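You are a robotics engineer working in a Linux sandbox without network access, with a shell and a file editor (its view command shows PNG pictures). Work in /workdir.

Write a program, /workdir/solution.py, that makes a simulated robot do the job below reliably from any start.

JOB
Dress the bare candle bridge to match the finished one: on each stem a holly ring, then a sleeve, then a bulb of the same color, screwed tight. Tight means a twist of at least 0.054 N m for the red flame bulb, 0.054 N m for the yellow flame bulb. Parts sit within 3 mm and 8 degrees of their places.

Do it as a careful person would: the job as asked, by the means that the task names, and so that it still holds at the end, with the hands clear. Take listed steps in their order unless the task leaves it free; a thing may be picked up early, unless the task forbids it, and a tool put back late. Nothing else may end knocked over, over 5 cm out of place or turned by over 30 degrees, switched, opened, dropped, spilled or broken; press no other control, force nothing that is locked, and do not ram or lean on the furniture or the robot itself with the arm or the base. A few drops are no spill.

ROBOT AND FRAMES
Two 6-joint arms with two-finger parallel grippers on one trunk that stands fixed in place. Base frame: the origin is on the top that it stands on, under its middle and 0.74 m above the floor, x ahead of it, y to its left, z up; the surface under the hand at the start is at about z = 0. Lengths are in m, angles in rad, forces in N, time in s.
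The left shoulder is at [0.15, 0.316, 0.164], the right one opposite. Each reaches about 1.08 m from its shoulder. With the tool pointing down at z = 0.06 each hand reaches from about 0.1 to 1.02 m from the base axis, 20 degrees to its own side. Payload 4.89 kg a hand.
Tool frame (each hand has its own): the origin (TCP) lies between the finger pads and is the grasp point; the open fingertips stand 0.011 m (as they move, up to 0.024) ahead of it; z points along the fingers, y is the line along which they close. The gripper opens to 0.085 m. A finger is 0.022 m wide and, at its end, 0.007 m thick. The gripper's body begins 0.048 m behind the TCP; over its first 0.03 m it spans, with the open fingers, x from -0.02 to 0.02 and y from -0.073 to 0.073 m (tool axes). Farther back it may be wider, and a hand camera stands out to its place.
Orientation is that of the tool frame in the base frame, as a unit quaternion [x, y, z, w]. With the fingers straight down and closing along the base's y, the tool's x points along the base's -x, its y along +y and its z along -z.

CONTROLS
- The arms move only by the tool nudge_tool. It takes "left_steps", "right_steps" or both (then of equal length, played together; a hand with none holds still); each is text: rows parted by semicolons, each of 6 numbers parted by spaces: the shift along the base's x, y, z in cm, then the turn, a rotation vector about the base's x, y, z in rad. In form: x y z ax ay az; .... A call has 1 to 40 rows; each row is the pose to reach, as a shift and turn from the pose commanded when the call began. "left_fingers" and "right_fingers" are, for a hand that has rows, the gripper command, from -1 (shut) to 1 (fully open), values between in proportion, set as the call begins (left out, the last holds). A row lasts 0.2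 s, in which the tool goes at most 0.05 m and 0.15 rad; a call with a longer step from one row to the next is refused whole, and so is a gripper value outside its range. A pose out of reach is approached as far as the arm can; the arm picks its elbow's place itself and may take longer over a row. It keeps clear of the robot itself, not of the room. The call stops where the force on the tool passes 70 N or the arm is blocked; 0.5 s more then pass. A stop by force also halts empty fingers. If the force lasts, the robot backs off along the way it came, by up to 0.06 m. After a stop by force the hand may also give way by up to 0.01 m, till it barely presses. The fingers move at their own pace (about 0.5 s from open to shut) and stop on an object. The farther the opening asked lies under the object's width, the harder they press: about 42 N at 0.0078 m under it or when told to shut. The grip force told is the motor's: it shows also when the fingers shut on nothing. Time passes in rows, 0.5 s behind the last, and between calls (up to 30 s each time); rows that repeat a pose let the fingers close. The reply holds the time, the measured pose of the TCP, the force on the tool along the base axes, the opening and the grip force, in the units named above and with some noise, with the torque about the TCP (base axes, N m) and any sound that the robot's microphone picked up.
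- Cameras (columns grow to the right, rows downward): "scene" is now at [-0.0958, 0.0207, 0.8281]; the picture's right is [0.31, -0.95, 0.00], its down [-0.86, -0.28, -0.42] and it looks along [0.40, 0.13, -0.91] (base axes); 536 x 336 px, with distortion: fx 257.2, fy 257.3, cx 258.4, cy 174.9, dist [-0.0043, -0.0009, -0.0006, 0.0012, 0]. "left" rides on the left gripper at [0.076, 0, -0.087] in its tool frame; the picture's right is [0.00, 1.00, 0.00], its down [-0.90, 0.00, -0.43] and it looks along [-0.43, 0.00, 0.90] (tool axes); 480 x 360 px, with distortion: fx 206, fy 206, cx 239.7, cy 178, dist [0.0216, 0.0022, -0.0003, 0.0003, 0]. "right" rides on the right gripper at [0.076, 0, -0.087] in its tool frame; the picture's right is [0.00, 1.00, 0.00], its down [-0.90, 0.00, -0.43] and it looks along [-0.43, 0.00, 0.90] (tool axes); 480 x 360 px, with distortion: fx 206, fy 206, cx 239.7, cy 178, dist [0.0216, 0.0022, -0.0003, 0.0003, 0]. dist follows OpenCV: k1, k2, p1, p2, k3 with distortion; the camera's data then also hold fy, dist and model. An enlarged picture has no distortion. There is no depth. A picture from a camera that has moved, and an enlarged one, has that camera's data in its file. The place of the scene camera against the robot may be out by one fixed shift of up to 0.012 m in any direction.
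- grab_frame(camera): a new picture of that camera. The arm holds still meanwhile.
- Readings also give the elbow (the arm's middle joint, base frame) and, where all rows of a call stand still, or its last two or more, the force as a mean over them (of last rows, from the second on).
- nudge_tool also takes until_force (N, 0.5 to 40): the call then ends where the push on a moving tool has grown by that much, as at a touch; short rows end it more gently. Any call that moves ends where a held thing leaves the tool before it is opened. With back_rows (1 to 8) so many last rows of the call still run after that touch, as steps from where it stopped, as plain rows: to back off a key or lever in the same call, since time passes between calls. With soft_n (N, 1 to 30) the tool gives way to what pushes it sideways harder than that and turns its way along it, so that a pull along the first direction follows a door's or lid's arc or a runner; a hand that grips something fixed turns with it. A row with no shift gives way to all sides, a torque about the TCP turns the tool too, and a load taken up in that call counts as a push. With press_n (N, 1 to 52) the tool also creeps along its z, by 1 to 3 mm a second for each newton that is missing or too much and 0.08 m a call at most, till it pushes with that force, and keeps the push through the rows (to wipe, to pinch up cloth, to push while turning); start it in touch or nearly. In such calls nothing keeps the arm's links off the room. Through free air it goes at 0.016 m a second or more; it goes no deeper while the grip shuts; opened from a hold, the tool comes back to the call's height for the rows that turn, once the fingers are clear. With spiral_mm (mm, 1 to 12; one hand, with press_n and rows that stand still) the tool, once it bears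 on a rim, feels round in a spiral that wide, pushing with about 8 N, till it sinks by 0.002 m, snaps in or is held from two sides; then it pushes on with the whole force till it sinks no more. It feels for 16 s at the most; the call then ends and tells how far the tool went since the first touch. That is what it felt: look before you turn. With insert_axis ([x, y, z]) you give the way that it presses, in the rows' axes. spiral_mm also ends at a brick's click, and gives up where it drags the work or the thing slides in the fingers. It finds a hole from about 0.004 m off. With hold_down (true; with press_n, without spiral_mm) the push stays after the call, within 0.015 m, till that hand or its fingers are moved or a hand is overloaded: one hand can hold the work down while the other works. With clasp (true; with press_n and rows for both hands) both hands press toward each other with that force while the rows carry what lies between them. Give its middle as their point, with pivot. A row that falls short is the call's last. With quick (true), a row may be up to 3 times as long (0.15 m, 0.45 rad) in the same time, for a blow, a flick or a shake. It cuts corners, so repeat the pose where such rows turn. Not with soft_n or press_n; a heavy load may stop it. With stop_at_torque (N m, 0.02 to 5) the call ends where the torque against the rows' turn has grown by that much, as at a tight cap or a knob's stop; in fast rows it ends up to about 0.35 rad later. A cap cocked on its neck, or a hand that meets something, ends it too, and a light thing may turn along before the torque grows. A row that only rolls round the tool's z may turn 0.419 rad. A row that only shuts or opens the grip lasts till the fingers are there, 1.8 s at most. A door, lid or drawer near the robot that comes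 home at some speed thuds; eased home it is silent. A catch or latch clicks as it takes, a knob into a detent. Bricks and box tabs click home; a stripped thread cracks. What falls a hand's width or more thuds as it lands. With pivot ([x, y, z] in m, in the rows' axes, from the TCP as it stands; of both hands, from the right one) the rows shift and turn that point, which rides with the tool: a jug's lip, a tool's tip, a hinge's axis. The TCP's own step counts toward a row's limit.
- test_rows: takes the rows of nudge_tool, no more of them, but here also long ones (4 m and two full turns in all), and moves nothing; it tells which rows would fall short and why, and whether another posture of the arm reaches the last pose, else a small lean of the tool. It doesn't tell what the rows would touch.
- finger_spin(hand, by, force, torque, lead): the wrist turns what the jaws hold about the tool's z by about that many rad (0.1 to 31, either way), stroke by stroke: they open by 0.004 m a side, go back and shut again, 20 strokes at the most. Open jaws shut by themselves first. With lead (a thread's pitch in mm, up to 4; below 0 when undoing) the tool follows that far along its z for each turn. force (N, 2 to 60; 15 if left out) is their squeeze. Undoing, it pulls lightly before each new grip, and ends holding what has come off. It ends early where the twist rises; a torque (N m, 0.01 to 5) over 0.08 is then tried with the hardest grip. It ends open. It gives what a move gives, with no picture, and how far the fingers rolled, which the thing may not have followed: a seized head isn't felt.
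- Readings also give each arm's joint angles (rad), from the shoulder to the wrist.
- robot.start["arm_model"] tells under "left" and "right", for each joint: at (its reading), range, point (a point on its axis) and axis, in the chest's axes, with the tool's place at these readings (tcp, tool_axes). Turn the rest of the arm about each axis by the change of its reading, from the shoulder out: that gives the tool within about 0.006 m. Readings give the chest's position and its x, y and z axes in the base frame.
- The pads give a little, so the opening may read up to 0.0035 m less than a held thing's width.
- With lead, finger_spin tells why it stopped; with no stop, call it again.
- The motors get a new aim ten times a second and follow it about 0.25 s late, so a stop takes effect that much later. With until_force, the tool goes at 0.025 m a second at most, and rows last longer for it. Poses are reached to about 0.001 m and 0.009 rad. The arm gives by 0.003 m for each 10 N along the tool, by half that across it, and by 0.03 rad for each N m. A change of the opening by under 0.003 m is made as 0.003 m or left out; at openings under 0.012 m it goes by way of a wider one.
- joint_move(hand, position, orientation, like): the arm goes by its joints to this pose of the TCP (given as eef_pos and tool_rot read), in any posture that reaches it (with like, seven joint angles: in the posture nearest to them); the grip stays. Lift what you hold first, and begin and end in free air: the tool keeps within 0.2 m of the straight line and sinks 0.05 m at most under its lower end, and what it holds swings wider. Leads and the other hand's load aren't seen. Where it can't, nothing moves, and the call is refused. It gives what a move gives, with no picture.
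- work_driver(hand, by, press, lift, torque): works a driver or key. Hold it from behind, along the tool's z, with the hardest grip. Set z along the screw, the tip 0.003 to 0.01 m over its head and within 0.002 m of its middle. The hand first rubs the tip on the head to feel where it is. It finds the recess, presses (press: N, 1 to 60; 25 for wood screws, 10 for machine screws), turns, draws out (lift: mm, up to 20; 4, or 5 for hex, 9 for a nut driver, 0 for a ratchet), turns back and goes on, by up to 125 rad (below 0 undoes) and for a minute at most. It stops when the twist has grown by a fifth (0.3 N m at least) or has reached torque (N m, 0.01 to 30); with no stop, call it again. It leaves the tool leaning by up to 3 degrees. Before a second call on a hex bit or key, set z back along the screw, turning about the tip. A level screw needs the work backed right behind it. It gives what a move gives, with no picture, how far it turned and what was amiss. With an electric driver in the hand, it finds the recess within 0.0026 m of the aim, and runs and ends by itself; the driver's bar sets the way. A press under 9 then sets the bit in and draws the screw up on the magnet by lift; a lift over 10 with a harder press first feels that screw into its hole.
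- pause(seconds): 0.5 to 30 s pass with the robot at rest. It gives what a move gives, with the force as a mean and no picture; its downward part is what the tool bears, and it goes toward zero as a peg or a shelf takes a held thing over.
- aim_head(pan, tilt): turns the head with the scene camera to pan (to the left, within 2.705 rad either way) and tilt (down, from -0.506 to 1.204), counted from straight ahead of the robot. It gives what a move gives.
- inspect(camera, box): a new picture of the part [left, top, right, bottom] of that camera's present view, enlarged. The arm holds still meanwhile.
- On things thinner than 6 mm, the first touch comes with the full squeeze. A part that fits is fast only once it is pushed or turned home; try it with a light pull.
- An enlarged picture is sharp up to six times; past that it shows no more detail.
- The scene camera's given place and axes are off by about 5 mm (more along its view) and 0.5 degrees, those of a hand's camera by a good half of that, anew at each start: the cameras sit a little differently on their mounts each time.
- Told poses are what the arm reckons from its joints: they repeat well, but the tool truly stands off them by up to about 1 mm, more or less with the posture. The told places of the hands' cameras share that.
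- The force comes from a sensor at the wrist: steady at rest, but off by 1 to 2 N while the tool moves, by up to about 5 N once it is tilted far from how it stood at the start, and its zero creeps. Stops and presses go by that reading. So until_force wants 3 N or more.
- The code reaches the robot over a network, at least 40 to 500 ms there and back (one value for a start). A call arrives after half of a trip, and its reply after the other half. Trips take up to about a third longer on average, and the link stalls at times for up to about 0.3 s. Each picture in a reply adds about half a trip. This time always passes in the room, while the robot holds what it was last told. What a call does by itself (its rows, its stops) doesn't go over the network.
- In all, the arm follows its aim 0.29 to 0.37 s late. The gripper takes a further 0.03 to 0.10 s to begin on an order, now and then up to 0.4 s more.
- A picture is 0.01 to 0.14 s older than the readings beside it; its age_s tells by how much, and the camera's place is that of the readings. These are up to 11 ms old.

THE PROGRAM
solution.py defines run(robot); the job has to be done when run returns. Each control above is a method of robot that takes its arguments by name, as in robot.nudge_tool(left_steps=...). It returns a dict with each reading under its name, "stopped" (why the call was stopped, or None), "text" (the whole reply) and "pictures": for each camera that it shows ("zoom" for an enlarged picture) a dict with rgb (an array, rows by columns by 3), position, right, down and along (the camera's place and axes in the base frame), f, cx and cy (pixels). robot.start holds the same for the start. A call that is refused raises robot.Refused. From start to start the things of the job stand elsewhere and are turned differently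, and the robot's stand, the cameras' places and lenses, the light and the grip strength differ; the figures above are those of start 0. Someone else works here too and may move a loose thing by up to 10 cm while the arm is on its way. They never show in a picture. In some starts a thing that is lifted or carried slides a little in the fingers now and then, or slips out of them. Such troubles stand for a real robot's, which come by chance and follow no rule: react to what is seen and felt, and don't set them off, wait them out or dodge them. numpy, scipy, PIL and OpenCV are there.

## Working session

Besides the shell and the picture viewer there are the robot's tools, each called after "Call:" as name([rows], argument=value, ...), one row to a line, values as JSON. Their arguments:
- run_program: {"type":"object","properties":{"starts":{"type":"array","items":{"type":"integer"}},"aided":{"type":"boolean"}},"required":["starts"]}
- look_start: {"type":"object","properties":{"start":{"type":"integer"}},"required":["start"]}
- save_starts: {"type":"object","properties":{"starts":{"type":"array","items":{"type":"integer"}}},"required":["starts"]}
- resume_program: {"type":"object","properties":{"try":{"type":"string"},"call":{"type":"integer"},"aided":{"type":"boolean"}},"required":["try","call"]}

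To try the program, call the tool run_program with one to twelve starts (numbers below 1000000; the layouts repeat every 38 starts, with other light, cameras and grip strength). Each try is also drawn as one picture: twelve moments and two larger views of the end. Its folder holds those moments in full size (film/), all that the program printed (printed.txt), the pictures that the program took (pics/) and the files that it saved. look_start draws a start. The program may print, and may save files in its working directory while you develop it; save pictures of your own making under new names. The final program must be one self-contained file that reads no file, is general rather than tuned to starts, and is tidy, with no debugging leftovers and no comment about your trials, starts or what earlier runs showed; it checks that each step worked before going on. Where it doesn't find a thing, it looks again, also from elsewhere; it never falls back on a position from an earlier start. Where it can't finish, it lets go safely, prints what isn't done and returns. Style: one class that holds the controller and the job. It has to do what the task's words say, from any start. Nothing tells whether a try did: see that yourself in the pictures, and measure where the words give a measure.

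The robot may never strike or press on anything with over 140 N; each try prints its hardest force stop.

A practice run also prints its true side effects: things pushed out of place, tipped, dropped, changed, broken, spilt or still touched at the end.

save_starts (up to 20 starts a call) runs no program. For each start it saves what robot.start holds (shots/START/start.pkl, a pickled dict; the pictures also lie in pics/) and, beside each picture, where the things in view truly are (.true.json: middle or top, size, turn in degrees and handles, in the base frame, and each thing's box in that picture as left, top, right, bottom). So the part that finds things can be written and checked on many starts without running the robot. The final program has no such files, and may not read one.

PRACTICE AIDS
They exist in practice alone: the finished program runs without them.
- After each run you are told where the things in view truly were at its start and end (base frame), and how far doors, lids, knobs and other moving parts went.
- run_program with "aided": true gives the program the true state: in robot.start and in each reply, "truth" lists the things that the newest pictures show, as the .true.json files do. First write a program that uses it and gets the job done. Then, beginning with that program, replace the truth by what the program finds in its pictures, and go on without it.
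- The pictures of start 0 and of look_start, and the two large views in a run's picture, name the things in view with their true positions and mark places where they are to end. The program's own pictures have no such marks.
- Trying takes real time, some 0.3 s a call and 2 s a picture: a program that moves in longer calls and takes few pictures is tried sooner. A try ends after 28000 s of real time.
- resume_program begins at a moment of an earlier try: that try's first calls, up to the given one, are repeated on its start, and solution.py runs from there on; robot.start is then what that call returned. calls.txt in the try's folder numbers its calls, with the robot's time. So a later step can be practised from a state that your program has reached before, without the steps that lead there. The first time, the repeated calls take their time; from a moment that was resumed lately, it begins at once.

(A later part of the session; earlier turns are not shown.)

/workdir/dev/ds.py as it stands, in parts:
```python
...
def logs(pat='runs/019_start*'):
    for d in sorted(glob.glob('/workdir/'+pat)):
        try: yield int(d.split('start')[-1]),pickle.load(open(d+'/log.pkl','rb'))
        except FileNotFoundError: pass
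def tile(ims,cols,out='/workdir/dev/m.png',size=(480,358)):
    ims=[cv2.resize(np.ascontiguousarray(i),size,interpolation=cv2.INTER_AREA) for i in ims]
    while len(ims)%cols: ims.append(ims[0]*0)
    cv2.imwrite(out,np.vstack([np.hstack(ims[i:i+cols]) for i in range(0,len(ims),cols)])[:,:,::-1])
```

```bash
cd /workdir && cat dev/v0.py dev/h0.py dev/e11.py
```

```text
import numpy as np, cv2
from types import SimpleNamespace as Rec
from scipy.spatial.transform import Rotation as Rot
from scipy.optimize import least_squares
from scipy.ndimage import map_coordinates
def make_view(pic, mount=np.zeros(6)):
    axes=Rot.from_matrix(np.array([pic['right'],pic['down'],pic['along']])).as_matrix()
    return Rec(rgb=pic['rgb'],pos=np.array(pic['position'])+axes.T@mount[:3],axes=Rot.from_rotvec(mount[3:]).as_matrix()@axes,f=pic['f'],c=np.array([pic['cx'],pic['cy']]))
def project(v,P):
    q=(np.asarray(P)-v.pos)@v.axes.T
    return v.c+v.f*q[...,:2]/q[...,2:]
def on_plane(v,uv,z):
    uv=np.asarray(uv,float)
    d=np.concatenate([(uv-v.c)/v.f,np.ones(uv.shape[:-1]+(1,))],-1)@v.axes
    return v.pos+d*((z-v.pos[2])/d[...,2:])
def sample(img,uv):
    sh=uv.shape[:-1]; uv=uv.reshape(sh[0],-1,2).astype('f4')
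    o=cv2.remap(img,uv[...,0],uv[...,1],cv2.INTER_LINEAR,borderMode=cv2.BORDER_REPLICATE)
    return o.reshape(sh+img.shape[2:])
def polar(v,c,rs,n=72):
    a=np.arange(n)*2*np.pi/n
    P=c+np.stack([np.cos(a),np.sin(a),0*a],-1)[:,None]*rs[None,:,None]
    return sample(v.rgb.astype('f4'),project(v,P))
def find_circle(v,centre,edges,reach):
    """edges: (radius, sign) pairs; sign +1 brighter outside, -1 darker outside, 0 either"""
    centre=np.array(centre,float)
    res=max(np.linalg.norm(centre-v.pos)/v.f,0.00012)
    rmax=max(r for r,_ in edges)
    n=int((rmax+reach)/res)+6
    g=np.arange(-n,n+1)*res
    X,Y=np.meshgrid(g,g)
    im=sample(v.rgb,project(v,centre+np.stack([X,Y,0*X],-1))).astype('f4')
    lum=cv2.GaussianBlur(np.log(im@np.float32([0.45,0.45,0.1])+20),(0,0),1.0)
    gy,gx=np.gradient(lum)
    norm=np.hypot(gx,gy)+0.02
    gx,gy=gx/norm,gy/norm
    k=int(rmax/res)+3
    U,V=np.meshgrid(np.arange(-k,k+1),np.arange(-k,k+1)); D=np.hypot(U,V)+1e-6
    score=0
    for r,sign in edges:
        w=np.exp(-0.5*(D-r/res)**2); w/=w.sum(); ux,uy=U/D,V/D
        terms=[(gx,sign*ux),(gy,sign*uy)] if sign else [(gx*gx-gy*gy,(ux*ux-uy*uy)/2),(gx*gy,2*ux*uy)]
        for a,b in terms: score=score+cv2.matchTemplate(a.astype('f4'),(w*b).astype('f4'),cv2.TM_CCORR)
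    _,best,_,at=cv2.minMaxLoc(score)
    c=np.array(at,float)+k
    a=np.arange(90)*2*np.pi/90; U=np.c_[np.cos(a),np.sin(a)]
    r,sign=edges[0]; r=r/res
    for width in (3.5,2.5):
        t=np.arange(-width,width+0.01,0.25)
        prof=sample(lum,c+U[:,None]*(r+t)[None,:,None])
        d=sign*(prof[:,4:]-prof[:,:-4]); t=t[2:-2]
        w=np.maximum(d-0.6*d.max(1,keepdims=True),0); ok=d.max(1)>0.015
        off=(w*t).sum(1)/(w.sum(1)+1e-9)
        A=np.c_[U,np.ones(len(U))][ok]
        x=least_squares(lambda x:A@x-off[ok],np.zeros(3),loss='cauchy',f_scale=0.4).x
        c=c+x[:2]; r+=x[2]
    good=np.sum(np.abs(A@x-off[ok])<0.8)/len(U)
    return Rec(centre=centre+np.r_[(c-n)*res,0],radius=r*res,score=best/len(edges),good=good)
GLASS=[(0.012,0.0075),(0.0235,0.011),(0.034,0.011),(0.046,0.0073),(0.057,0.002)]
THREAD=[(0.0,0.0042),(0.002,0.0058),(0.012,0.0058)]
ANG=np.arange(48)*2*np.pi/48
def frame(axis):
    a=np.array(axis,float); a/=np.linalg.norm(a)
    x=np.cross([0,1,0] if abs(a[1])<0.9 else [1,0,0],a); x/=np.linalg.norm(x)
    return np.c_[x,np.cross(a,x),a]
def lathe(profile): return np.vstack([np.c_[r*np.cos(ANG),r*np.sin(ANG),np.full(len(ANG),s)] for s,r in profile])
def outline(v,o,R,solids,step=4):
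    hulls=[]
    for P in solids:
        uv=project(v,o+P@R.T).astype('f4'); i=cv2.convexHull(uv,returnPoints=False)[:,0]; hulls.append((P[i],uv[i]))
    L,Nn,K=[],[],[]
    for k,(P,uv) in enumerate(hulls):
        e=np.roll(uv,-1,0)-uv; l=np.linalg.norm(e,axis=1); cum=np.r_[0,np.cumsum(l)]
        t=np.arange(0,cum[-1],step); i=np.clip(np.searchsorted(cum,t,'right')-1,0,len(l)-1); w=((t-cum[i])/(l[i]+1e-9))[:,None]
        z=((o+P@R.T)-v.pos)@v.axes[2]; j=(i+1)%len(l)
        w3=w/z[j,None]/(w/z[j,None]+(1-w)/z[i,None])
        pts=uv[i]+w*e[i]; keep=np.ones(len(t),bool)
        for m,(_,other) in enumerate(hulls):
            if m!=k: keep&=np.array([cv2.pointPolygonTest(other,(float(a),float(b)),True)<-2 for a,b in pts])
        L.append((P[i]*(1-w3)+P[j]*w3)[keep]); Nn.append((np.c_[e[i,1],-e[i,0]]/(l[i,None]+1e-9))[keep]); K.append(np.full(keep.sum(),k))
    return np.vstack(L),np.vstack(Nn),np.concatenate(K)
def fit_outline(v,pose,x0,sig,solids,reaches=(20,8,4,3),keep=None):
    x=np.array(x0,float); x0=x.copy()
    im=cv2.GaussianBlur(v.rgb.astype('f4'),(0,0),0.8)
    f=np.log(im+15); f=f[...,0]-0.6*f[...,1]-0.4*f[...,2]
    for reach in reaches:
        o,R=pose(x); L,N,K=outline(v,o,R,solids)
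        if keep is not None: m=keep(L); L,N,K=L[m],N[m],K[m]
        uv=project(v,o+L@R.T)
        t=np.arange(-reach-1,reach+1.01,0.5)
        at=uv[:,None]+N[:,None]*t[None,:,None]
        if reach>5: p=sample(f,at); d=p[:,:-4]-p[:,4:]
        else: p=sample(im,at); d=np.linalg.norm(p[:,:-4]-p[:,4:],axis=-1)
        t=t[2:-2]; w=np.maximum(d-0.7*d.max(1,keepdims=True),0)
        w*=np.abs(t[None]-t[d.argmax(1)][:,None])<2.1
        tgt=uv+N*((w*t).sum(1)/(w.sum(1)+1e-9))[:,None]
        sc=max(0.5,reach/6)
        def res(x):
            o,R=pose(x); e=((project(v,o+L@R.T)-tgt)*N).sum(1)
            return np.r_[np.sign(e)*sc*np.sqrt(np.log1p((e/sc)**2))/2,(x-x0)/sig]
        x=least_squares(res,x,x_scale=sig).x
    o,R=pose(x); uv=project(v,o+L@R.T); e=((uv-tgt)*N).sum(1)
    return Rec(x=x,o=o,R=R,uv=uv,tgt=tgt,e=e,L=L,good=np.mean(np.abs(e)<1.2))
def draw(v,f):
    im=v.rgb[:,:,::-1].copy()
    for p in f.uv: cv2.circle(im,tuple(int(round(a*8)) for a in p),4,(255,255,0),-1,cv2.LINE_AA,3)
    return im
MOUNT0={'right':np.array([-0.9,-2.69,-0.4,-3.21,0.2,0.51])*1e-3,'left':np.array([-0.37,2.44,-1.86,-4.34,0.22,0])*1e-3}
BULB=[lathe(GLASS),lathe(THREAD)]
def lying(x):
    a=np.array([np.cos(x[2])*np.cos(x[3]),np.sin(x[2])*np.cos(x[3]),np.sin(x[3])]); h=np.array([-np.sin(x[2]),np.cos(x[2]),0])
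    return np.array([x[0],x[1],x[4]])-0.0285*a,np.c_[h,np.cross(a,h),a]
# ---- dev helpers
import pickle
from scipy.spatial.transform import Rotation as Rot
np.set_printoptions(precision=4,suppress=True,linewidth=200)
def things0():
    T=[fixture('bare',(0.252,0.09),np.radians(-92)),fixture('finished',(0.51,0.12),-np.pi/2),fixture('board',(0.21,-0.14),-np.pi/2),fixture('board',(0.28,0.38),-np.pi/2)]
    T+=[part('ring',(x,y,0)) for x,y in((0.084,0.076),(0.183,0.35),(0.407,0.108))]
    T+=[part('sleeve',(x,y,0),length=l) for x,y,l in((0.023,0.139,SHORT),(0.139,0.284,SHORT),(0.407,0.183,TALL))]
    for x,y,a in((0.284,-0.1223,-92.4),(0.352,0.011,109),(0.12,-0.174,-53)):
        ax=level(np.radians(a)); T.append(part('bulb',np.array([x,y,0.011])-ax*0.0285,ax))
    return T
class Exp(BridgeDresser):
    def rep(s,tag,h,r=None):
        l=s.reading
        print(tag,'t',l['time_s'],'p',l[h+'_eef_pos'],'F',l[h+'_wrist_force'],'T',l[h+'_torque'],'gap',l[h+'_finger_gap'],l[h+'_gripper_force'],'stop',l['stopped'])
        x=[x for x in l['text'].split('\n') if not x.startswith(('left_','right_','chest','head','time_s','right joint','left joint'))]
        if x: print('    ',x)
    def zoom(s,h,P,half,name):
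        p,M=s.pose(h)
        v=Rec(pos=p+M@CAMERA_PLACE,axes=CAMERA_AXES@M.T,f=206,c=np.array([240,178]))
        u,w=project(v,P); half=max(30,half*206/np.linalg.norm(P-v.pos))
        u=np.clip(u,half*4/3,480-half*4/3); w=np.clip(w,half,360-half)
        r=s.robot.inspect(camera=h,box=[int(u-half*4/3),int(w-half),int(u+half*4/3),int(w+half)])
        pic=r['pictures']['zoom']; v=make_view(pic,MOUNT0[h]); t=make_view(pic)
        v.tR=t.axes.T@CAMERA_AXES; v.tp=t.pos-v.tR@CAMERA_PLACE
        cv2.imwrite(name+'.png',v.rgb[:,:,::-1]); pickle.dump(vars(v),open(name+'.pkl','wb'))
        for t in r.get('truth') or []:
            if np.linalg.norm(np.array(t['centre'])-P)<0.07: print('      truth',name,t['name'],t['centre'],t['yaw'],t['tilt'])
        return v
    def room(s,h,poses,gap,without=(),load=None,lifts=(0,0.02,0.05,0.08)):
        sc=s.scene(h,without); P=np.array([p for p,R in poses]); R=np.array([R for p,R in poses])
        return np.min([clearance(h,inverse_kinematics(h,P+dz*UP,R),gap,sc,load) for dz in lifts],0)
    def goto(s,h,p,R,opening=None): s.travel(h,inverse_kinematics(h,np.array(p,float),R),opening)
    def side(s,h,P,leans=(1.0,0.8,0.6),dists=(0.15,0.19,0.24),prefer=None):
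        best=[]
        for lean in leans:
            for d in dists:
                poses=[]
                for y in np.arange(24)*np.pi/12:
                    R=tool_down(y,lean); look=R@unit(CAMERA_AXES[2]-0.15*CAMERA_AXES[1])
                    poses.append((P-d*look-R@CAMERA_PLACE,R))
                r=s.room(h,poses,0.085,lifts=(0,))
                best+=[(d-0.1*lean+(0 if prefer is None else 0.2*abs(np.cos(y*np.pi/12-prefer))),poses[y]) for y in range(24) if r[y]>0.012]
        for c,(p,R) in sorted(best,key=lambda b:b[0])[:6]:
            try: return s.goto(h,p,R)
            except Failed as x: print('side',x)
    def pick_yaw(s,h,place_of,lean,gap,without,load=None,lifts=(0,0.02,0.05,0.08),prefer=None):
        ys=np.arange(36)*np.pi/18; poses=[(place_of(tool_down(y,lean)),tool_down(y,lean)) for y in ys]
        r=s.room(h,poses,gap,without,load,lifts)
        q=inverse_kinematics(h,np.array([p for p,R in poses]),np.array([R for p,R in poses]))
        c=np.where(r>0,np.nan_to_num(np.abs(q-s.joints(h)).max(1))-200*np.minimum(r,0.012),99); i=int(np.argmin(c)); print('yaw',ys[i],r[i],(r>0).sum())
        return poses[i]
    def stem(s,h,S,name):
        v=s.zoom(h,S,0.02,name); f=find_circle(v,S,SOCKET_EDGES,0.008); print(name,f.centre,f.radius,f.good); return f.centre
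def berries(v,c):
    im=v.rgb.astype('f4'); red=cv2.GaussianBlur(np.log(im[...,0]+15)-np.log(im[...,1]+15),(0,0),1.5)
    n,lab,st,cen=cv2.connectedComponentsWithStats((red>0.45).astype('u1'))
    r=0.002*v.f/np.linalg.norm(c-v.pos)
    P=np.array([on_plane(v,cen[i],c[2]) for i in range(1,n) if 0.3<st[i,4]/(np.pi*r*r)<3])
    P=P[np.abs(np.linalg.norm(P-c,axis=1)-0.018)<0.007]
    x=least_squares(lambda x:np.hypot(*(P[:,:2]-x[:2]).T)-x[2],[*c[:2],0.018]); print('berries',len(P),x.x,np.abs(x.fun).max())
    return np.r_[x.x[:2],c[2]]
def run(robot):
    e=Exp(robot); e.things=things0(); e.wall=0.64; T=list(e.things)
    e.travel('left',PARKED); h='right'
    S=np.array([0.2517,0.0898,0.142])
    def where(t):
        r=robot.grab_frame(camera=h); c=[np.array(x['centre']) for x in r['truth'] if t.kind in x['name'] and abs(x['size'][2]-t.length)<0.002]
        c=min(c,key=lambda c:np.linalg.norm(c-middle(t))); print('where',c); t.foot=np.r_[c[:2],0]
    def probe(S,foot,R,name):
        for off in (2.2,1.5,1.0,0.6,0):
            d=off*0.001*unit(R[:,1]+[R[0,0],R[1,0],0])
            e.slide(h,S+d+0.004*UP-R@foot,R)
            if off in(1.5,0): e.zoom(h,S,0.02,name+str(off))
            e.slide(h,S+d-0.008*UP-R@foot,R,shift=0.002,until_force=4)
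            p,Q=e.pose(h); print(name,off,'foot',(p+Q@foot-S)*1000,e.force(h),bool(e.reading['stopped']))
            if off: e.slide(h,p+0.01*UP)
    # ring
    t=T[6]; lean=-0.5
    def ring_place(R):
        corner=np.array([-0.011,0,fingertip(0.05)]); low=R@corner; hx=unit(R[:,0]*[1,1,0])
        return t.foot+0.0012*UP-low-0.004*hx
    p,R=e.pick_yaw(h,ring_place,lean,0.064,[t]); e.goto(h,p+0.1*UP,R,0.064); where(t)
    p,R=e.pick_yaw(h,ring_place,lean,0.064,[t]); e.goto(h,p+0.04*UP,R)
    v=e.zoom(h,t.foot,0.035,'a_ring'); t.foot=berries(v,t.foot+0.013*UP)-0.013*UP
    e.slide(h,ring_place(R),R,shift=0.02); e.rep('down',h)
    e.stay(h,3,opening=0.044); e.rep('grip',h)
    p,R=e.pose(h); e.things=[x for x in e.things if x is not t]
    e.slide(h,p+0.05*UP); e.rep('lift',h); p2,R=e.pose(h)
    v=e.zoom(h,t.foot+p2-p,0.035,'b_ring'); c=berries(v,t.foot+p2-p+0.013*UP)-0.013*UP
    foot=v.tR.T@(c-v.tp); e.load[h]=part('ring',foot,R.T@UP); print(foot)
    p,R=e.pick_yaw(h,lambda R:S+0.01*UP-R@foot,lean,0.064,[],None,(0,-0.05,0.03)); hx=unit(R[:,0]*[1,1,0])
    e.goto(h,p+0.02*UP-0.045*hx,R); S=e.stem(h,S,'c_stem')
    probe(S,foot,R,'d_ring')
    e.slide(h,np.r_[S[:2],0.044]-R@foot,R,shift=0.01,until_force=5); e.rep('seat',h); p,Q=e.pose(h); print(p+Q@foot)
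    e.stay(h,3,opening=0.062); e.load[h]=None
    e.slide(h,p+0.12*UP); e.zoom(h,np.r_[S[:2],0.05],0.04,'e_ring')
    # sleeve
    t=T[9]; lean=-0.7
    def sleeve_place(R):
        cam=R@CAMERA_PLACE; return t.foot+(t.length-0.006)*UP-cam*[1,1,0]
    p,R=e.pick_yaw(h,sleeve_place,lean,0.04,[t]); e.goto(h,p+0.1*UP,R,0.04); where(t)
    p,R=e.pick_yaw(h,sleeve_place,lean,0.04,[t]); e.goto(h,p+0.045*UP,R)
    top=t.foot+t.length*UP; v=e.zoom(h,top,0.02,'f_sleeve'); f=find_circle(v,top,((0.0088,1),(0.0116,0)),0.008); print(f); t.foot=f.centre*[1,1,0]
    e.slide(h,sleeve_place(R),R,shift=0.02); e.rep('down',h)
    e.stay(h,3,opening=0.019); e.rep('grip',h)
    p,R=e.pose(h); e.things=[x for x in e.things if x is not t]
    e.slide(h,p+0.05*UP); e.rep('lift',h); p2,R=e.pose(h); c=t.foot+p2-p
    v=e.zoom(h,c,0.02,'g_sleeve'); f=find_circle(v,c+t.length*UP,((0.0088,1),(0.0116,0)),0.004); print(f)
    g=find_circle(v,c,((0.0088,-1),),0.003); print(g)
    foot=v.tR.T@((g.centre if g.good>0.5 else f.centre-t.length*UP)-v.tp); e.load[h]=part('sleeve',foot,R.T@UP); print(foot)
    p,R=e.pick_yaw(h,lambda R:S+0.01*UP-R@foot,lean,0.04,[],None,(0,-0.05,-0.09,0.03)); hx=unit(R[:,0]*[1,1,0])
    e.goto(h,p+0.02*UP-0.04*hx,R); S=e.stem(h,S,'h_stem')
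    probe(S,foot,R,'i_sleeve')
    e.slide(h,np.r_[S[:2],0.054]-R@foot,R,shift=0.01,until_force=6); e.rep('seat',h); p,Q=e.pose(h); print(p+Q@foot)
    e.stay(h,3,opening=0.04); e.load[h]=None
    e.slide(h,p+0.05*UP); e.zoom(h,S,0.02,'j_sleeve')
```

```bash
cd /workdir && cat dev/e13.py dev/ld.py dev/t9.py dev/ds.py dev/fake.py dev/e12.py; head -40 dev/lay.txt
```

```text
import pickle,json
np.set_printoptions(precision=4,suppress=True,linewidth=200)
class Exp(BridgeDresser):
    log=[]; truth={}; tag=''
    def picture(s,hand,box):
        r=s.call('inspect',camera=hand,box=[int(round(e)) for e in box]); pic=r['pictures']['zoom']
        for t in r.get('truth') or []:
            s.truth[t['name'],round(t['centre'][0],2),round(t['centre'][1],2)]=t
        s.log.append(dict(tag=s.tag,hand=hand,pic=pic,truth=r.get('truth'),q={h:s.joints(h) for h in HANDS},gap={h:s.gap(h) for h in HANDS}))
        return make_view(pic)
def conv(t):
    n=t['name']; c=np.array(t['centre']); yaw=np.radians(t['yaw']); lv=level(yaw)
    if 'bridge' in n: return fixture('finished' if 'fin' in n else 'bare',c,yaw)
    if 'board' in n or 'holder' in n: return fixture('board',c,yaw)
    kind='ring' if 'ring' in n else 'sleeve' if 'sleeve' in n else 'bulb'; L=t['size'][2]
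    ax=UP if t['tilt']<45 else -lv
    return part(kind,c-ax*L/2,ax,length=L,colour=n.split()[0] if kind=='bulb' else None)
def run(robot):
    e=Exp(robot); e.wall=max(0.6,*(e.pose(h)[0][0]+0.03 for h in HANDS))
    rng=np.random.default_rng(int(e.pose('left')[0][0]*1e4))
    try:
        e.travel('right',PARKED)
        for h in HANDS:
            s=SIDE[h]
            if h=='right': e.travel('left',PARKED)
            for spot in((0.43,0.21*s,0),(0.13,0.2*s,0)):
                e.tag='survey'; e.look_from_above(h,np.array(spot),0.38,[-0.2,0,0.2,np.pi-0.2,np.pi,np.pi+0.2]); print(h,spot,e.pose(h)[0],e.joints(h))
                e.picture(h,[0,0,300,225]); e.picture(h,[180,0,480,225])
        e.things=[conv(t) for t in e.truth.values()]; e.safe_height=0.1
        e.wall=[t for t in e.things if t.kind=='finished'][0].foot[0]+0.13
        P=[t for t in e.things if hasattr(t,'axis')]
        P=[t for t in P if t.kind=='sleeve' and is_lying(t)]+[t for t in P if t.colour=='yellow']+[t for t in P if t.colour=='red'][:1]+[t for t in P if t.kind=='sleeve'][:1]+[t for t in P if t.kind=='ring'][:1]
        for t in P:
            c=middle(t); d=np.linalg.norm(c[:2]-SHOULDER['right'][:2])
            if not 0.28<d<0.85: continue
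            try: e.look_from_above('right',c+rng.normal(size=3)*[0.01,0.01,0],0.22)
            except Failed as x: print(x); continue
            e.tag='local'; e.picture('right',[60,0,420,270]); e.tag='close '+t.kind; e.zoom('right',c,0.06 if t.kind=='sleeve' else 0.04)
    except Failed as x: print('FAILED',x)
    pickle.dump(e.log,open('log.pkl','wb'))
import sys,time; sys.path.insert(0,'/workdir/dev')
from ds import *
exec(''.join(open('/workdir/src/'+f).read() for f in['p1_shapes.py','p2_arm.py','p3_view.py','p4_find.py']))
np.set_printoptions(precision=4,suppress=True,linewidth=200)
def conv(t):
    n=t['name']; c=np.array(t['centre']); yaw=np.radians(t['yaw']); lv=level(yaw)
    if 'bridge' in n: return fixture('finished' if 'fin' in n else 'bare',c,yaw)
    if 'board' in n or 'holder' in n: return fixture('board',c,yaw)
    kind='ring' if 'ring' in n else 'sleeve' if 'sleeve' in n else 'bulb'; L=t['size'][2]
    ax=UP if t['tilt']<45 else -lv
    return part(kind,c-ax*L/2,ax,length=L,colour=n.split()[0] if kind=='bulb' else None)
def all_truth(log):
    T={}
    for e in log:
        for t in e['truth']: T[t['name'],round(t['centre'][0],2),round(t['centre'][1],2)]=t
    return [conv(t) for t in T.values()]
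def view_of(e):
    v=make_view(e['pic']); cloud=np.vstack([TRUNK]+[arm_balls(h,e['q'][h])[4 if h==e['hand'] else 0:] for h in HANDS])
    return add_layers(v,covered(v,cloud,0.004)|covered_by_fingers(v,e['gap'][e['hand']]))
def show(v,things):
    im=(v.rgb*(0.4+0.6*v.shown[...,None])).astype('u1')
    for t in things:
        cs,_=cv2.findContours(covered(v,outline_balls(t)).astype('u1'),cv2.RETR_EXTERNAL,cv2.CHAIN_APPROX_SIMPLE); cv2.drawContours(im,cs,-1,(0,255,255),1)
        p=project(v,middle(t)); cv2.putText(im,'%s %.2f'%(t.kind[:4],t.score),(int(np.clip(p[0],-999,999)),int(np.clip(p[1],-999,999))),0,0.45,(0,0,255),1)
    return im
exec(open('/workdir/dev/ld.py').read())
pat=sys.argv[1] if len(sys.argv)>1 else 'runs/019_start*'
sc={}; bad=[]
for s,log in logs(pat):
    t0=time.time(); T=all_truth(log); V=[view_of(e) for e in log]; S=[v for v,e in zip(V,log) if e['tag']=='survey']
    F=find_fixtures(S); t1=time.time(); out=[]
    for t in T:
        if hasattr(t,'axis'): continue
        m=[f for f in F if f.kind==t.kind and np.linalg.norm(f.foot-t.foot)<0.03]
        out.append('%s %s'%(t.kind,'MISSED' if not m else '%.2f %.0fmm %.0fdeg'%(m[0].score,1000*np.linalg.norm(m[0].foot-t.foot),np.degrees((m[0].yaw-t.yaw+np.pi/2)%np.pi-np.pi/2))))
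    print(s,len(F),out)
    seen={}
    for i,(v,e) in enumerate(zip(V,log)):
        if e['tag'] not in('survey','local'): continue
        B=[f for f in F if f.kind!='board']
        if B: v.shown=v.shown*~covered(v,np.vstack([outline_balls(f) for f in B]),0.003)
        P=find_parts(v); flag=False
        for p in P:
            m=[t for t in T if t.kind==p.kind and np.linalg.norm((middle(t)-middle(p))[:2])<0.015 and is_lying(t)==is_lying(p) and t.colour==p.colour]
            if not m: print('   FALSE',i,p.kind,is_lying(p),middle(p),p.length,round(p.score,2)); flag=True
            else:
                seen.setdefault(id(m[0]),[]).append(e['tag']); sc.setdefault((p.kind,is_lying(p)),[]).append(p.score/unit(v.place-middle(p))[2])
                if abs(m[0].length-p.length)>0.005: print('   length',i,is_lying(p),p.length)
        for t in T:
            if hasattr(t,'axis') and sample(v.shown,project(v,thing_balls(t)[:,:3])[None],cv2.BORDER_CONSTANT).min()>0.9 and not any(p.kind==t.kind and np.linalg.norm((middle(t)-middle(p))[:2])<0.015 for p in P):
                print('   miss',i,t.kind,is_lying(t),middle(t),project(v,middle(t)).round()); flag=True
        if flag: bad.append(show(v,P+F))
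    for t in T:
        if hasattr(t,'axis') and 'survey' not in seen.get(id(t),[]): print('   NEVER',t.kind,middle(t))
print('time',t1-t0,time.time()-t1)
for k,x in sc.items(): print(k,len(x),np.percentile(x,[0,5,25,50,100]))
if bad: tile(bad[:16],4)
import pickle,glob,numpy as np,cv2
def logs(pat='runs/019_start*'):
    for d in sorted(glob.glob('/workdir/'+pat)):
        try: yield int(d.split('start')[-1]),pickle.load(open(d+'/log.pkl','rb'))
        except FileNotFoundError: pass
def tile(ims,cols,out='/workdir/dev/m.png',size=(480,358)):
    ims=[cv2.resize(np.ascontiguousarray(i),size,interpolation=cv2.INTER_AREA) for i in ims]
    while len(ims)%cols: ims.append(ims[0]*0)
    cv2.imwrite(out,np.vstack([np.hstack(ims[i:i+cols]) for i in range(0,len(ims),cols)])[:,:,::-1])
# kinematic stand-in to catch typos before a real run
import numpy as np,pickle,sys,json
from scipy.spatial.transform import Rotation
ns={}; exec(open('/workdir/solution.py').read(),ns)
class Fake:
    class Refused(Exception): pass
    def __init__(s,n=0):
        s.start=pickle.load(open(f'/workdir/shots/{n}/start.pkl','rb')); s.r=dict(s.start); s.r['text']=''; s.r['stopped']=None
        s.truth=sum([json.load(open(f'/workdir/shots/{n}/pics/000_{c}.true.json'))['things'] for c in('scene','left','right')],[])
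    def nudge_tool(s,**k):
        for h in('left','right'):
            if h+'_steps' in k:
                rows=np.array([[float(x) for x in r.split()] for r in k[h+'_steps'].split(';')]); assert len(rows)<=40
                p=np.array(s.r[h+'_eef_pos'])+rows[-1,:3]/100; R=Rotation.from_rotvec(rows[-1,3:])*Rotation.from_quat(s.r[h+'_tool_rot'])
                q=ns['inverse_kinematics'](h,p,R.as_matrix())
                if not(np.all(q>ns['JOINT_LOW']-0.05) and np.all(q<ns['JOINT_HIGH']+0.05)): print('!! LIMIT',q)
                s.r[h+'_eef_pos']=p; s.r[h+'_tool_rot']=R.as_quat(); s.r[h+'_joint angles']=np.insert(q,2,0)
                if h+'_fingers' in k: s.r[h+'_finger_gap']=(k[h+'_fingers']+1)*0.0425
        return dict(s.r)
    def pause(s,**k): return dict(s.r)
    def finger_spin(s,**k): return dict(s.r)
    def grab_frame(s,camera): return {'truth':s.truth}
    def inspect(s,camera,box):
        R=Rotation.from_quat(s.r[camera+'_tool_rot']).as_matrix(); A=ns['CAMERA_AXES']@R.T; z=480/(box[2]-box[0])
        return {'truth':s.truth,'pictures':{'zoom':dict(rgb=np.random.randint(0,255,(358,480,3),'u1'),position=s.r[camera+'_eef_pos']+R@ns['CAMERA_PLACE'],right=A[0],down=A[1],along=A[2],f=206*z,cx=(240-box[0])*z,cy=(178-box[1])*z)}}
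ns['berries']=lambda v,c:c
ns['find_circle']=lambda v,c,*a:ns['Rec'](centre=np.array(c),radius=0,good=1,score=1)
import os; os.makedirs('/tmp/fk',exist_ok=True); os.chdir('/tmp/fk')
import time
for n in map(int,sys.argv[1:] or [0]):
    t=time.time(); print('== start',n); ns['Exp'].truth={}; ns['run'](Fake(n)); print('cpu',time.time()-t)
def run(robot):
    e=Exp(robot); e.things=things0(); e.wall=0.64; T=list(e.things); e.call('pause',seconds=0.5)
    S=np.array([0.2517,0.0895,0.142]); T[6].foot=np.r_[S[:2],0.044]; T[9].foot=np.r_[S[:2],0.0565]
    e.travel('right',PARKED); h='left'; b=T[-1]
    R=tool_down(heading(b.axis),0.0)
    e.goto(h,middle(b)+0.05*UP,R,0.05)
    v=e.zoom(h,middle(b),0.04,'a_pre')
    fs=[fit_outline(v,lying,[*middle(b)[:2],heading(b.axis)+a,0,0.011],np.array([0.005,0.005,0.2,0.05,0.0003]),BULB,reaches=(30,20,8,4,3)) for a in(0,np.pi)]
    f=max(fs,key=lambda f:f.good); print([(f.x,f.good) for f in fs]); cv2.imwrite('a_fit.png',draw(v,f))
    b.foot,b.axis=f.o,f.R[:,2]
    opts=[tool_down(heading(b.axis)+y,l) for y,l in((np.pi,0.4),(np.pi,0.2),(0,-0.4))]
    r=e.room(h,[(b.foot+0.029*b.axis-0.018*R[:,2],R) for R in opts],0.036,[b]); print(r)
    R=opts[int(np.argmax(r>0))]; P=b.foot+0.029*b.axis-0.018*R[:,2]
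    e.goto(h,P+0.05*UP,R,0.036); e.slide(h,P,R,shift=0.02); e.rep('down',h)
    e.stay(h,3,opening=0.018); e.rep('grip',h)
    p,R=e.pose(h); e.things.pop(); load=moved(b,-R.T@p,R.T); e.load[h]=load; print(load)
    e.slide(h,p+0.06*UP); e.rep('lift',h)
    e.zoom(h,middle(b)+0.06*UP,0.03,'b_lift')
    R0=turn_between(R@load.axis,UP)@R
    poses=[(S-0.003*UP-turn(y*UP)@R0@load.foot,turn(y*UP)@R0) for y in np.arange(36)*np.pi/18]
    r=e.room(h,poses,0.036,lifts=(0,0.02,0.05)); print(r.round(3)); p,R=poses[int(np.argmax(r))]
    e.goto(h,p+0.035*UP,R); e.rep('hover',h)
    e.zoom(h,S+0.04*UP,0.035,'c_hover'); S=e.stem(h,S,'d_stem')
    e.slide(h,S+0.003*UP-R@load.foot,R,rest=2); e.rep('above',h)
    e.slide(h,S-0.015*UP-R@load.foot,R,shift=0.002,until_force=5); e.rep('in',h)
    print('foot',e.pose(h)[0]+e.pose(h)[1]@load.foot-S)
    e.stay(h,3,opening=0.036); e.rep('open',h); e.load[h]=None
    p,R=e.pose(h); e.slide(h,p-0.04*R[:,2]+0.02*UP)
    e.zoom(h,S+0.02*UP,0.035,'e_free')
    e.things.append(part('bulb',S-0.004*UP))
    p,R=e.pick_yaw(h,lambda R:S+0.036*UP,0,0.036,[e.things[-1]])
    e.goto(h,p+0.06*UP,R); e.slide(h,p,shift=0.02); e.rep('around',h); print(e.joints(h))
    r=e.call('finger_spin',hand=h,by=25.0,torque=0.08,lead=2.5); e.rep('spin',h); print(e.joints(h))
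    e.zoom(h,S+0.02*UP,0.035,'f_spun')
    def roll(by,**k):
        p,R=e.pose(h); n=max(1,int(abs(by)/0.3))
        return e.follow(h,np.array([p]*n),np.array([R@turn([0,0,by*(i+1)/n]) for i in range(n)]),**k)
    e.stay(h,3,opening=0.018); e.rep('grip',h)
    for i in range(12):
        roll(-0.03); e.rep('back %.3f'%e.joints(h)[5],h)
    e.zoom(h,S+0.02*UP,0.035,'g_back')
    e.stay(h,3,opening=0.0); e.rep('hard',h)
    for i in range(20):
        roll(0.06); e.rep('fwd %.3f'%e.joints(h)[5],h)
        if i%5==4: e.zoom(h,S+0.02*UP,0.035,'h_fwd')
    e.stay(h,3,opening=0.036); e.rep('open',h)
== 0 [0.4382, 0.5691, 0.35] [0.3854, 0.0509, 0.3146] [0.311, 1.133] [-0.0001, -0.0001, 0.164] [-0.0958  0.0207  0.8281]
    bare candle bridge [0.252, 0.09, 0.071] [0.25, 0.072, 0.142] -92.0 0 [0.0, 0.142] 
    bulb holder [0.21, -0.14, 0.01] [0.16, 0.05, 0.02] -90.0 0 [0.0, 0.02] 
    finished candle bridge [0.51, 0.12, 0.093] [0.25, 0.072, 0.186] -90.0 0 [0.0, 0.186] 
    holly ring [0.084, 0.076, 0.006] [0.05, 0.05, 0.012] -19.0 0 [0.0, 0.012] 
    holly ring [0.183, 0.35, 0.006] [0.05, 0.05, 0.012] 178.0 0 [0.0, 0.012] 
    holly ring [0.407, 0.108, 0.006] [0.05, 0.05, 0.012] -20.0 0 [0.0, 0.012] 
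    peg board [0.28, 0.38, 0.013] [0.16, 0.056, 0.026] -90.0 0 [0.0, 0.026] 
    red flame bulb [0.283, -0.122, 0.011] [0.022, 0.022, 0.057] 86.0 90 [0.0, 0.022] 
    red flame bulb [0.352, 0.011, 0.011] [0.022, 0.022, 0.057] -163.0 90 [-0.003, 0.024] 
    short candle sleeve [0.023, 0.139, 0.03] [0.024, 0.024, 0.06] -35.0 0 [0.0, 0.06] 
    short candle sleeve [0.139, 0.284, 0.03] [0.024, 0.024, 0.06] 103.0 0 [0.0, 0.06] 
    tall candle sleeve [0.407, 0.183, 0.043] [0.024, 0.024, 0.085] 55.0 0 [0.0, 0.085] 
    yellow flame bulb [0.12, -0.174, 0.011] [0.022, 0.022, 0.057] 127.0 90 [0.0, 0.022] 
== 1 [0.5871, 0.5104, 0.2681] [0.561, -0.0253, 0.3125] [0.119, 1.129] [-0.0002, -0.0001, 0.1639] [-0.0928  0.008   0.8282]
    bare candle bridge [0.24, -0.019, 0.071] [0.25, 0.072, 0.142] -144.0 0 [0.0, 0.142] 
    finished candle bridge [0.61, -0.03, 0.093] [0.25, 0.072, 0.186] -90.0 0 [0.0, 0.186] 
    holly ring [0.292, 0.186, 0.006] [0.05, 0.05, 0.012] -76.0 0 [0.0, 0.012] 
    holly ring [0.458, -0.022, 0.006] [0.05, 0.05, 0.012] 164.0 0 [0.0, 0.012] 
    holly ring [0.474, 0.351, 0.006] [0.05, 0.05, 0.012] -20.0 0 [0.0, 0.012] 
    peg board [0.38, 0.23, 0.013] [0.16, 0.056, 0.026] -90.0 0 [0.0, 0.026] 
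    red flame bulb [0.096, -0.235, 0.011] [0.022, 0.022, 0.057] 99.0 90 [0.0, 0.022] 
    red flame bulb [0.275, -0.177, 0.011] [0.022, 0.022, 0.057] 160.0 90 [-0.003, 0.024] 
    short candle sleeve [0.134, 0.224, 0.03] [0.024, 0.024, 0.06] -53.0 0 [0.0, 0.06] 
    short candle sleeve [0.522, 0.073, 0.03] [0.024, 0.024, 0.06] -21.0 0 [0.0, 0.06] 
    tall candle sleeve [0.308, 0.346, 0.043] [0.024, 0.024, 0.085] -126.0 0 [0.0, 0.085] 
    yellow flame bulb [0.376, -0.117, 0.011] [0.022, 0.022, 0.057] 92.0 90 [0.0, 0.022] 
== 2 [0.6321, 0.1971, 0.2623] [0.5583, -0.2408, 0.29] [-0.11, 1.063] [0.0001, 0.0001, 0.1639] [-0.0873 -0.008   0.833 ]
    bare candle bridge [0.258, -0.137, 0.071] [0.25, 0.072, 0.142] 172.0 0 [0.0, 0.142] 
    bulb holder [0.269, -0.321, 0.01] [0.16, 0.05, 0.02] -114.0 0 [0.0, 0.02] 
    finished candle bridge [0.61, -0.08, 0.093] [0.25, 0.072, 0.186] -90.0 0 [0.0, 0.186] 
    holly ring [0.272, 0.183, 0.006] [0.05, 0.05, 0.012] -23.0 0 [0.0, 0.012] 
    holly ring [0.358, 0.325, 0.006] [0.05, 0.05, 0.012] -132.0 0 [0.0, 0.012] 
    holly ring [0.528, 0.227, 0.006] [0.05, 0.05, 0.012] 76.0 0 [0.0, 0.012] 
    peg board [0.38, 0.18, 0.013] [0.16, 0.056, 0.026] -90.0 0 [0.0, 0.026] 
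    red flame bulb [0.242, -0.266, 0.011] [0.022, 0.022, 0.057] -164.0 90 [-0.003, 0.024] 
    red flame bulb [0.41, -0.452, 0.011] [0.022, 0.022, 0.057] -140.0 90 [0.0, 0.022] 
    short candle sleeve [0.201, 0.025, 0.03] [0.024, 0.024, 0.06] 145.0 0 [0.0, 0.06] 
    short candle sleeve [0.455, 0.132, 0.03] [0.024, 0.024, 0.06] 116.0 0 [0.0, 0.06] 
    tall candle sleeve [0.331, 0.349, 0.043] [0.024, 0.024, 0.085] -85.0 0 [0.0, 0.085] 
```

View /workdir/start0/pics/000_scene.png

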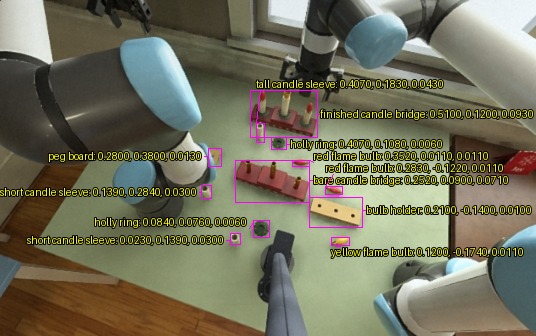

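```bash
cd /workdir && cat > /tmp/a.py <<'E'
exec(open('/workdir/dev/ld.py').read())
ims={}
for s,log in logs():
    for e in log:
        if e['tag'].startswith('close'): ims.setdefault(e['tag'],[]).append(e['pic']['rgb'])
print({k:len(v) for k,v in ims.items()})
tile(ims['close bulb'][:20],5,size=(384,286))
tile(ims['close sleeve'][:15]+ims['close ring'][:5],5,out='/workdir/dev/m1.png',size=(384,286))
E
python3 /tmp/a.py
```

```text
{'close bulb': 17, 'close sleeve': 17, 'close ring': 8}
```

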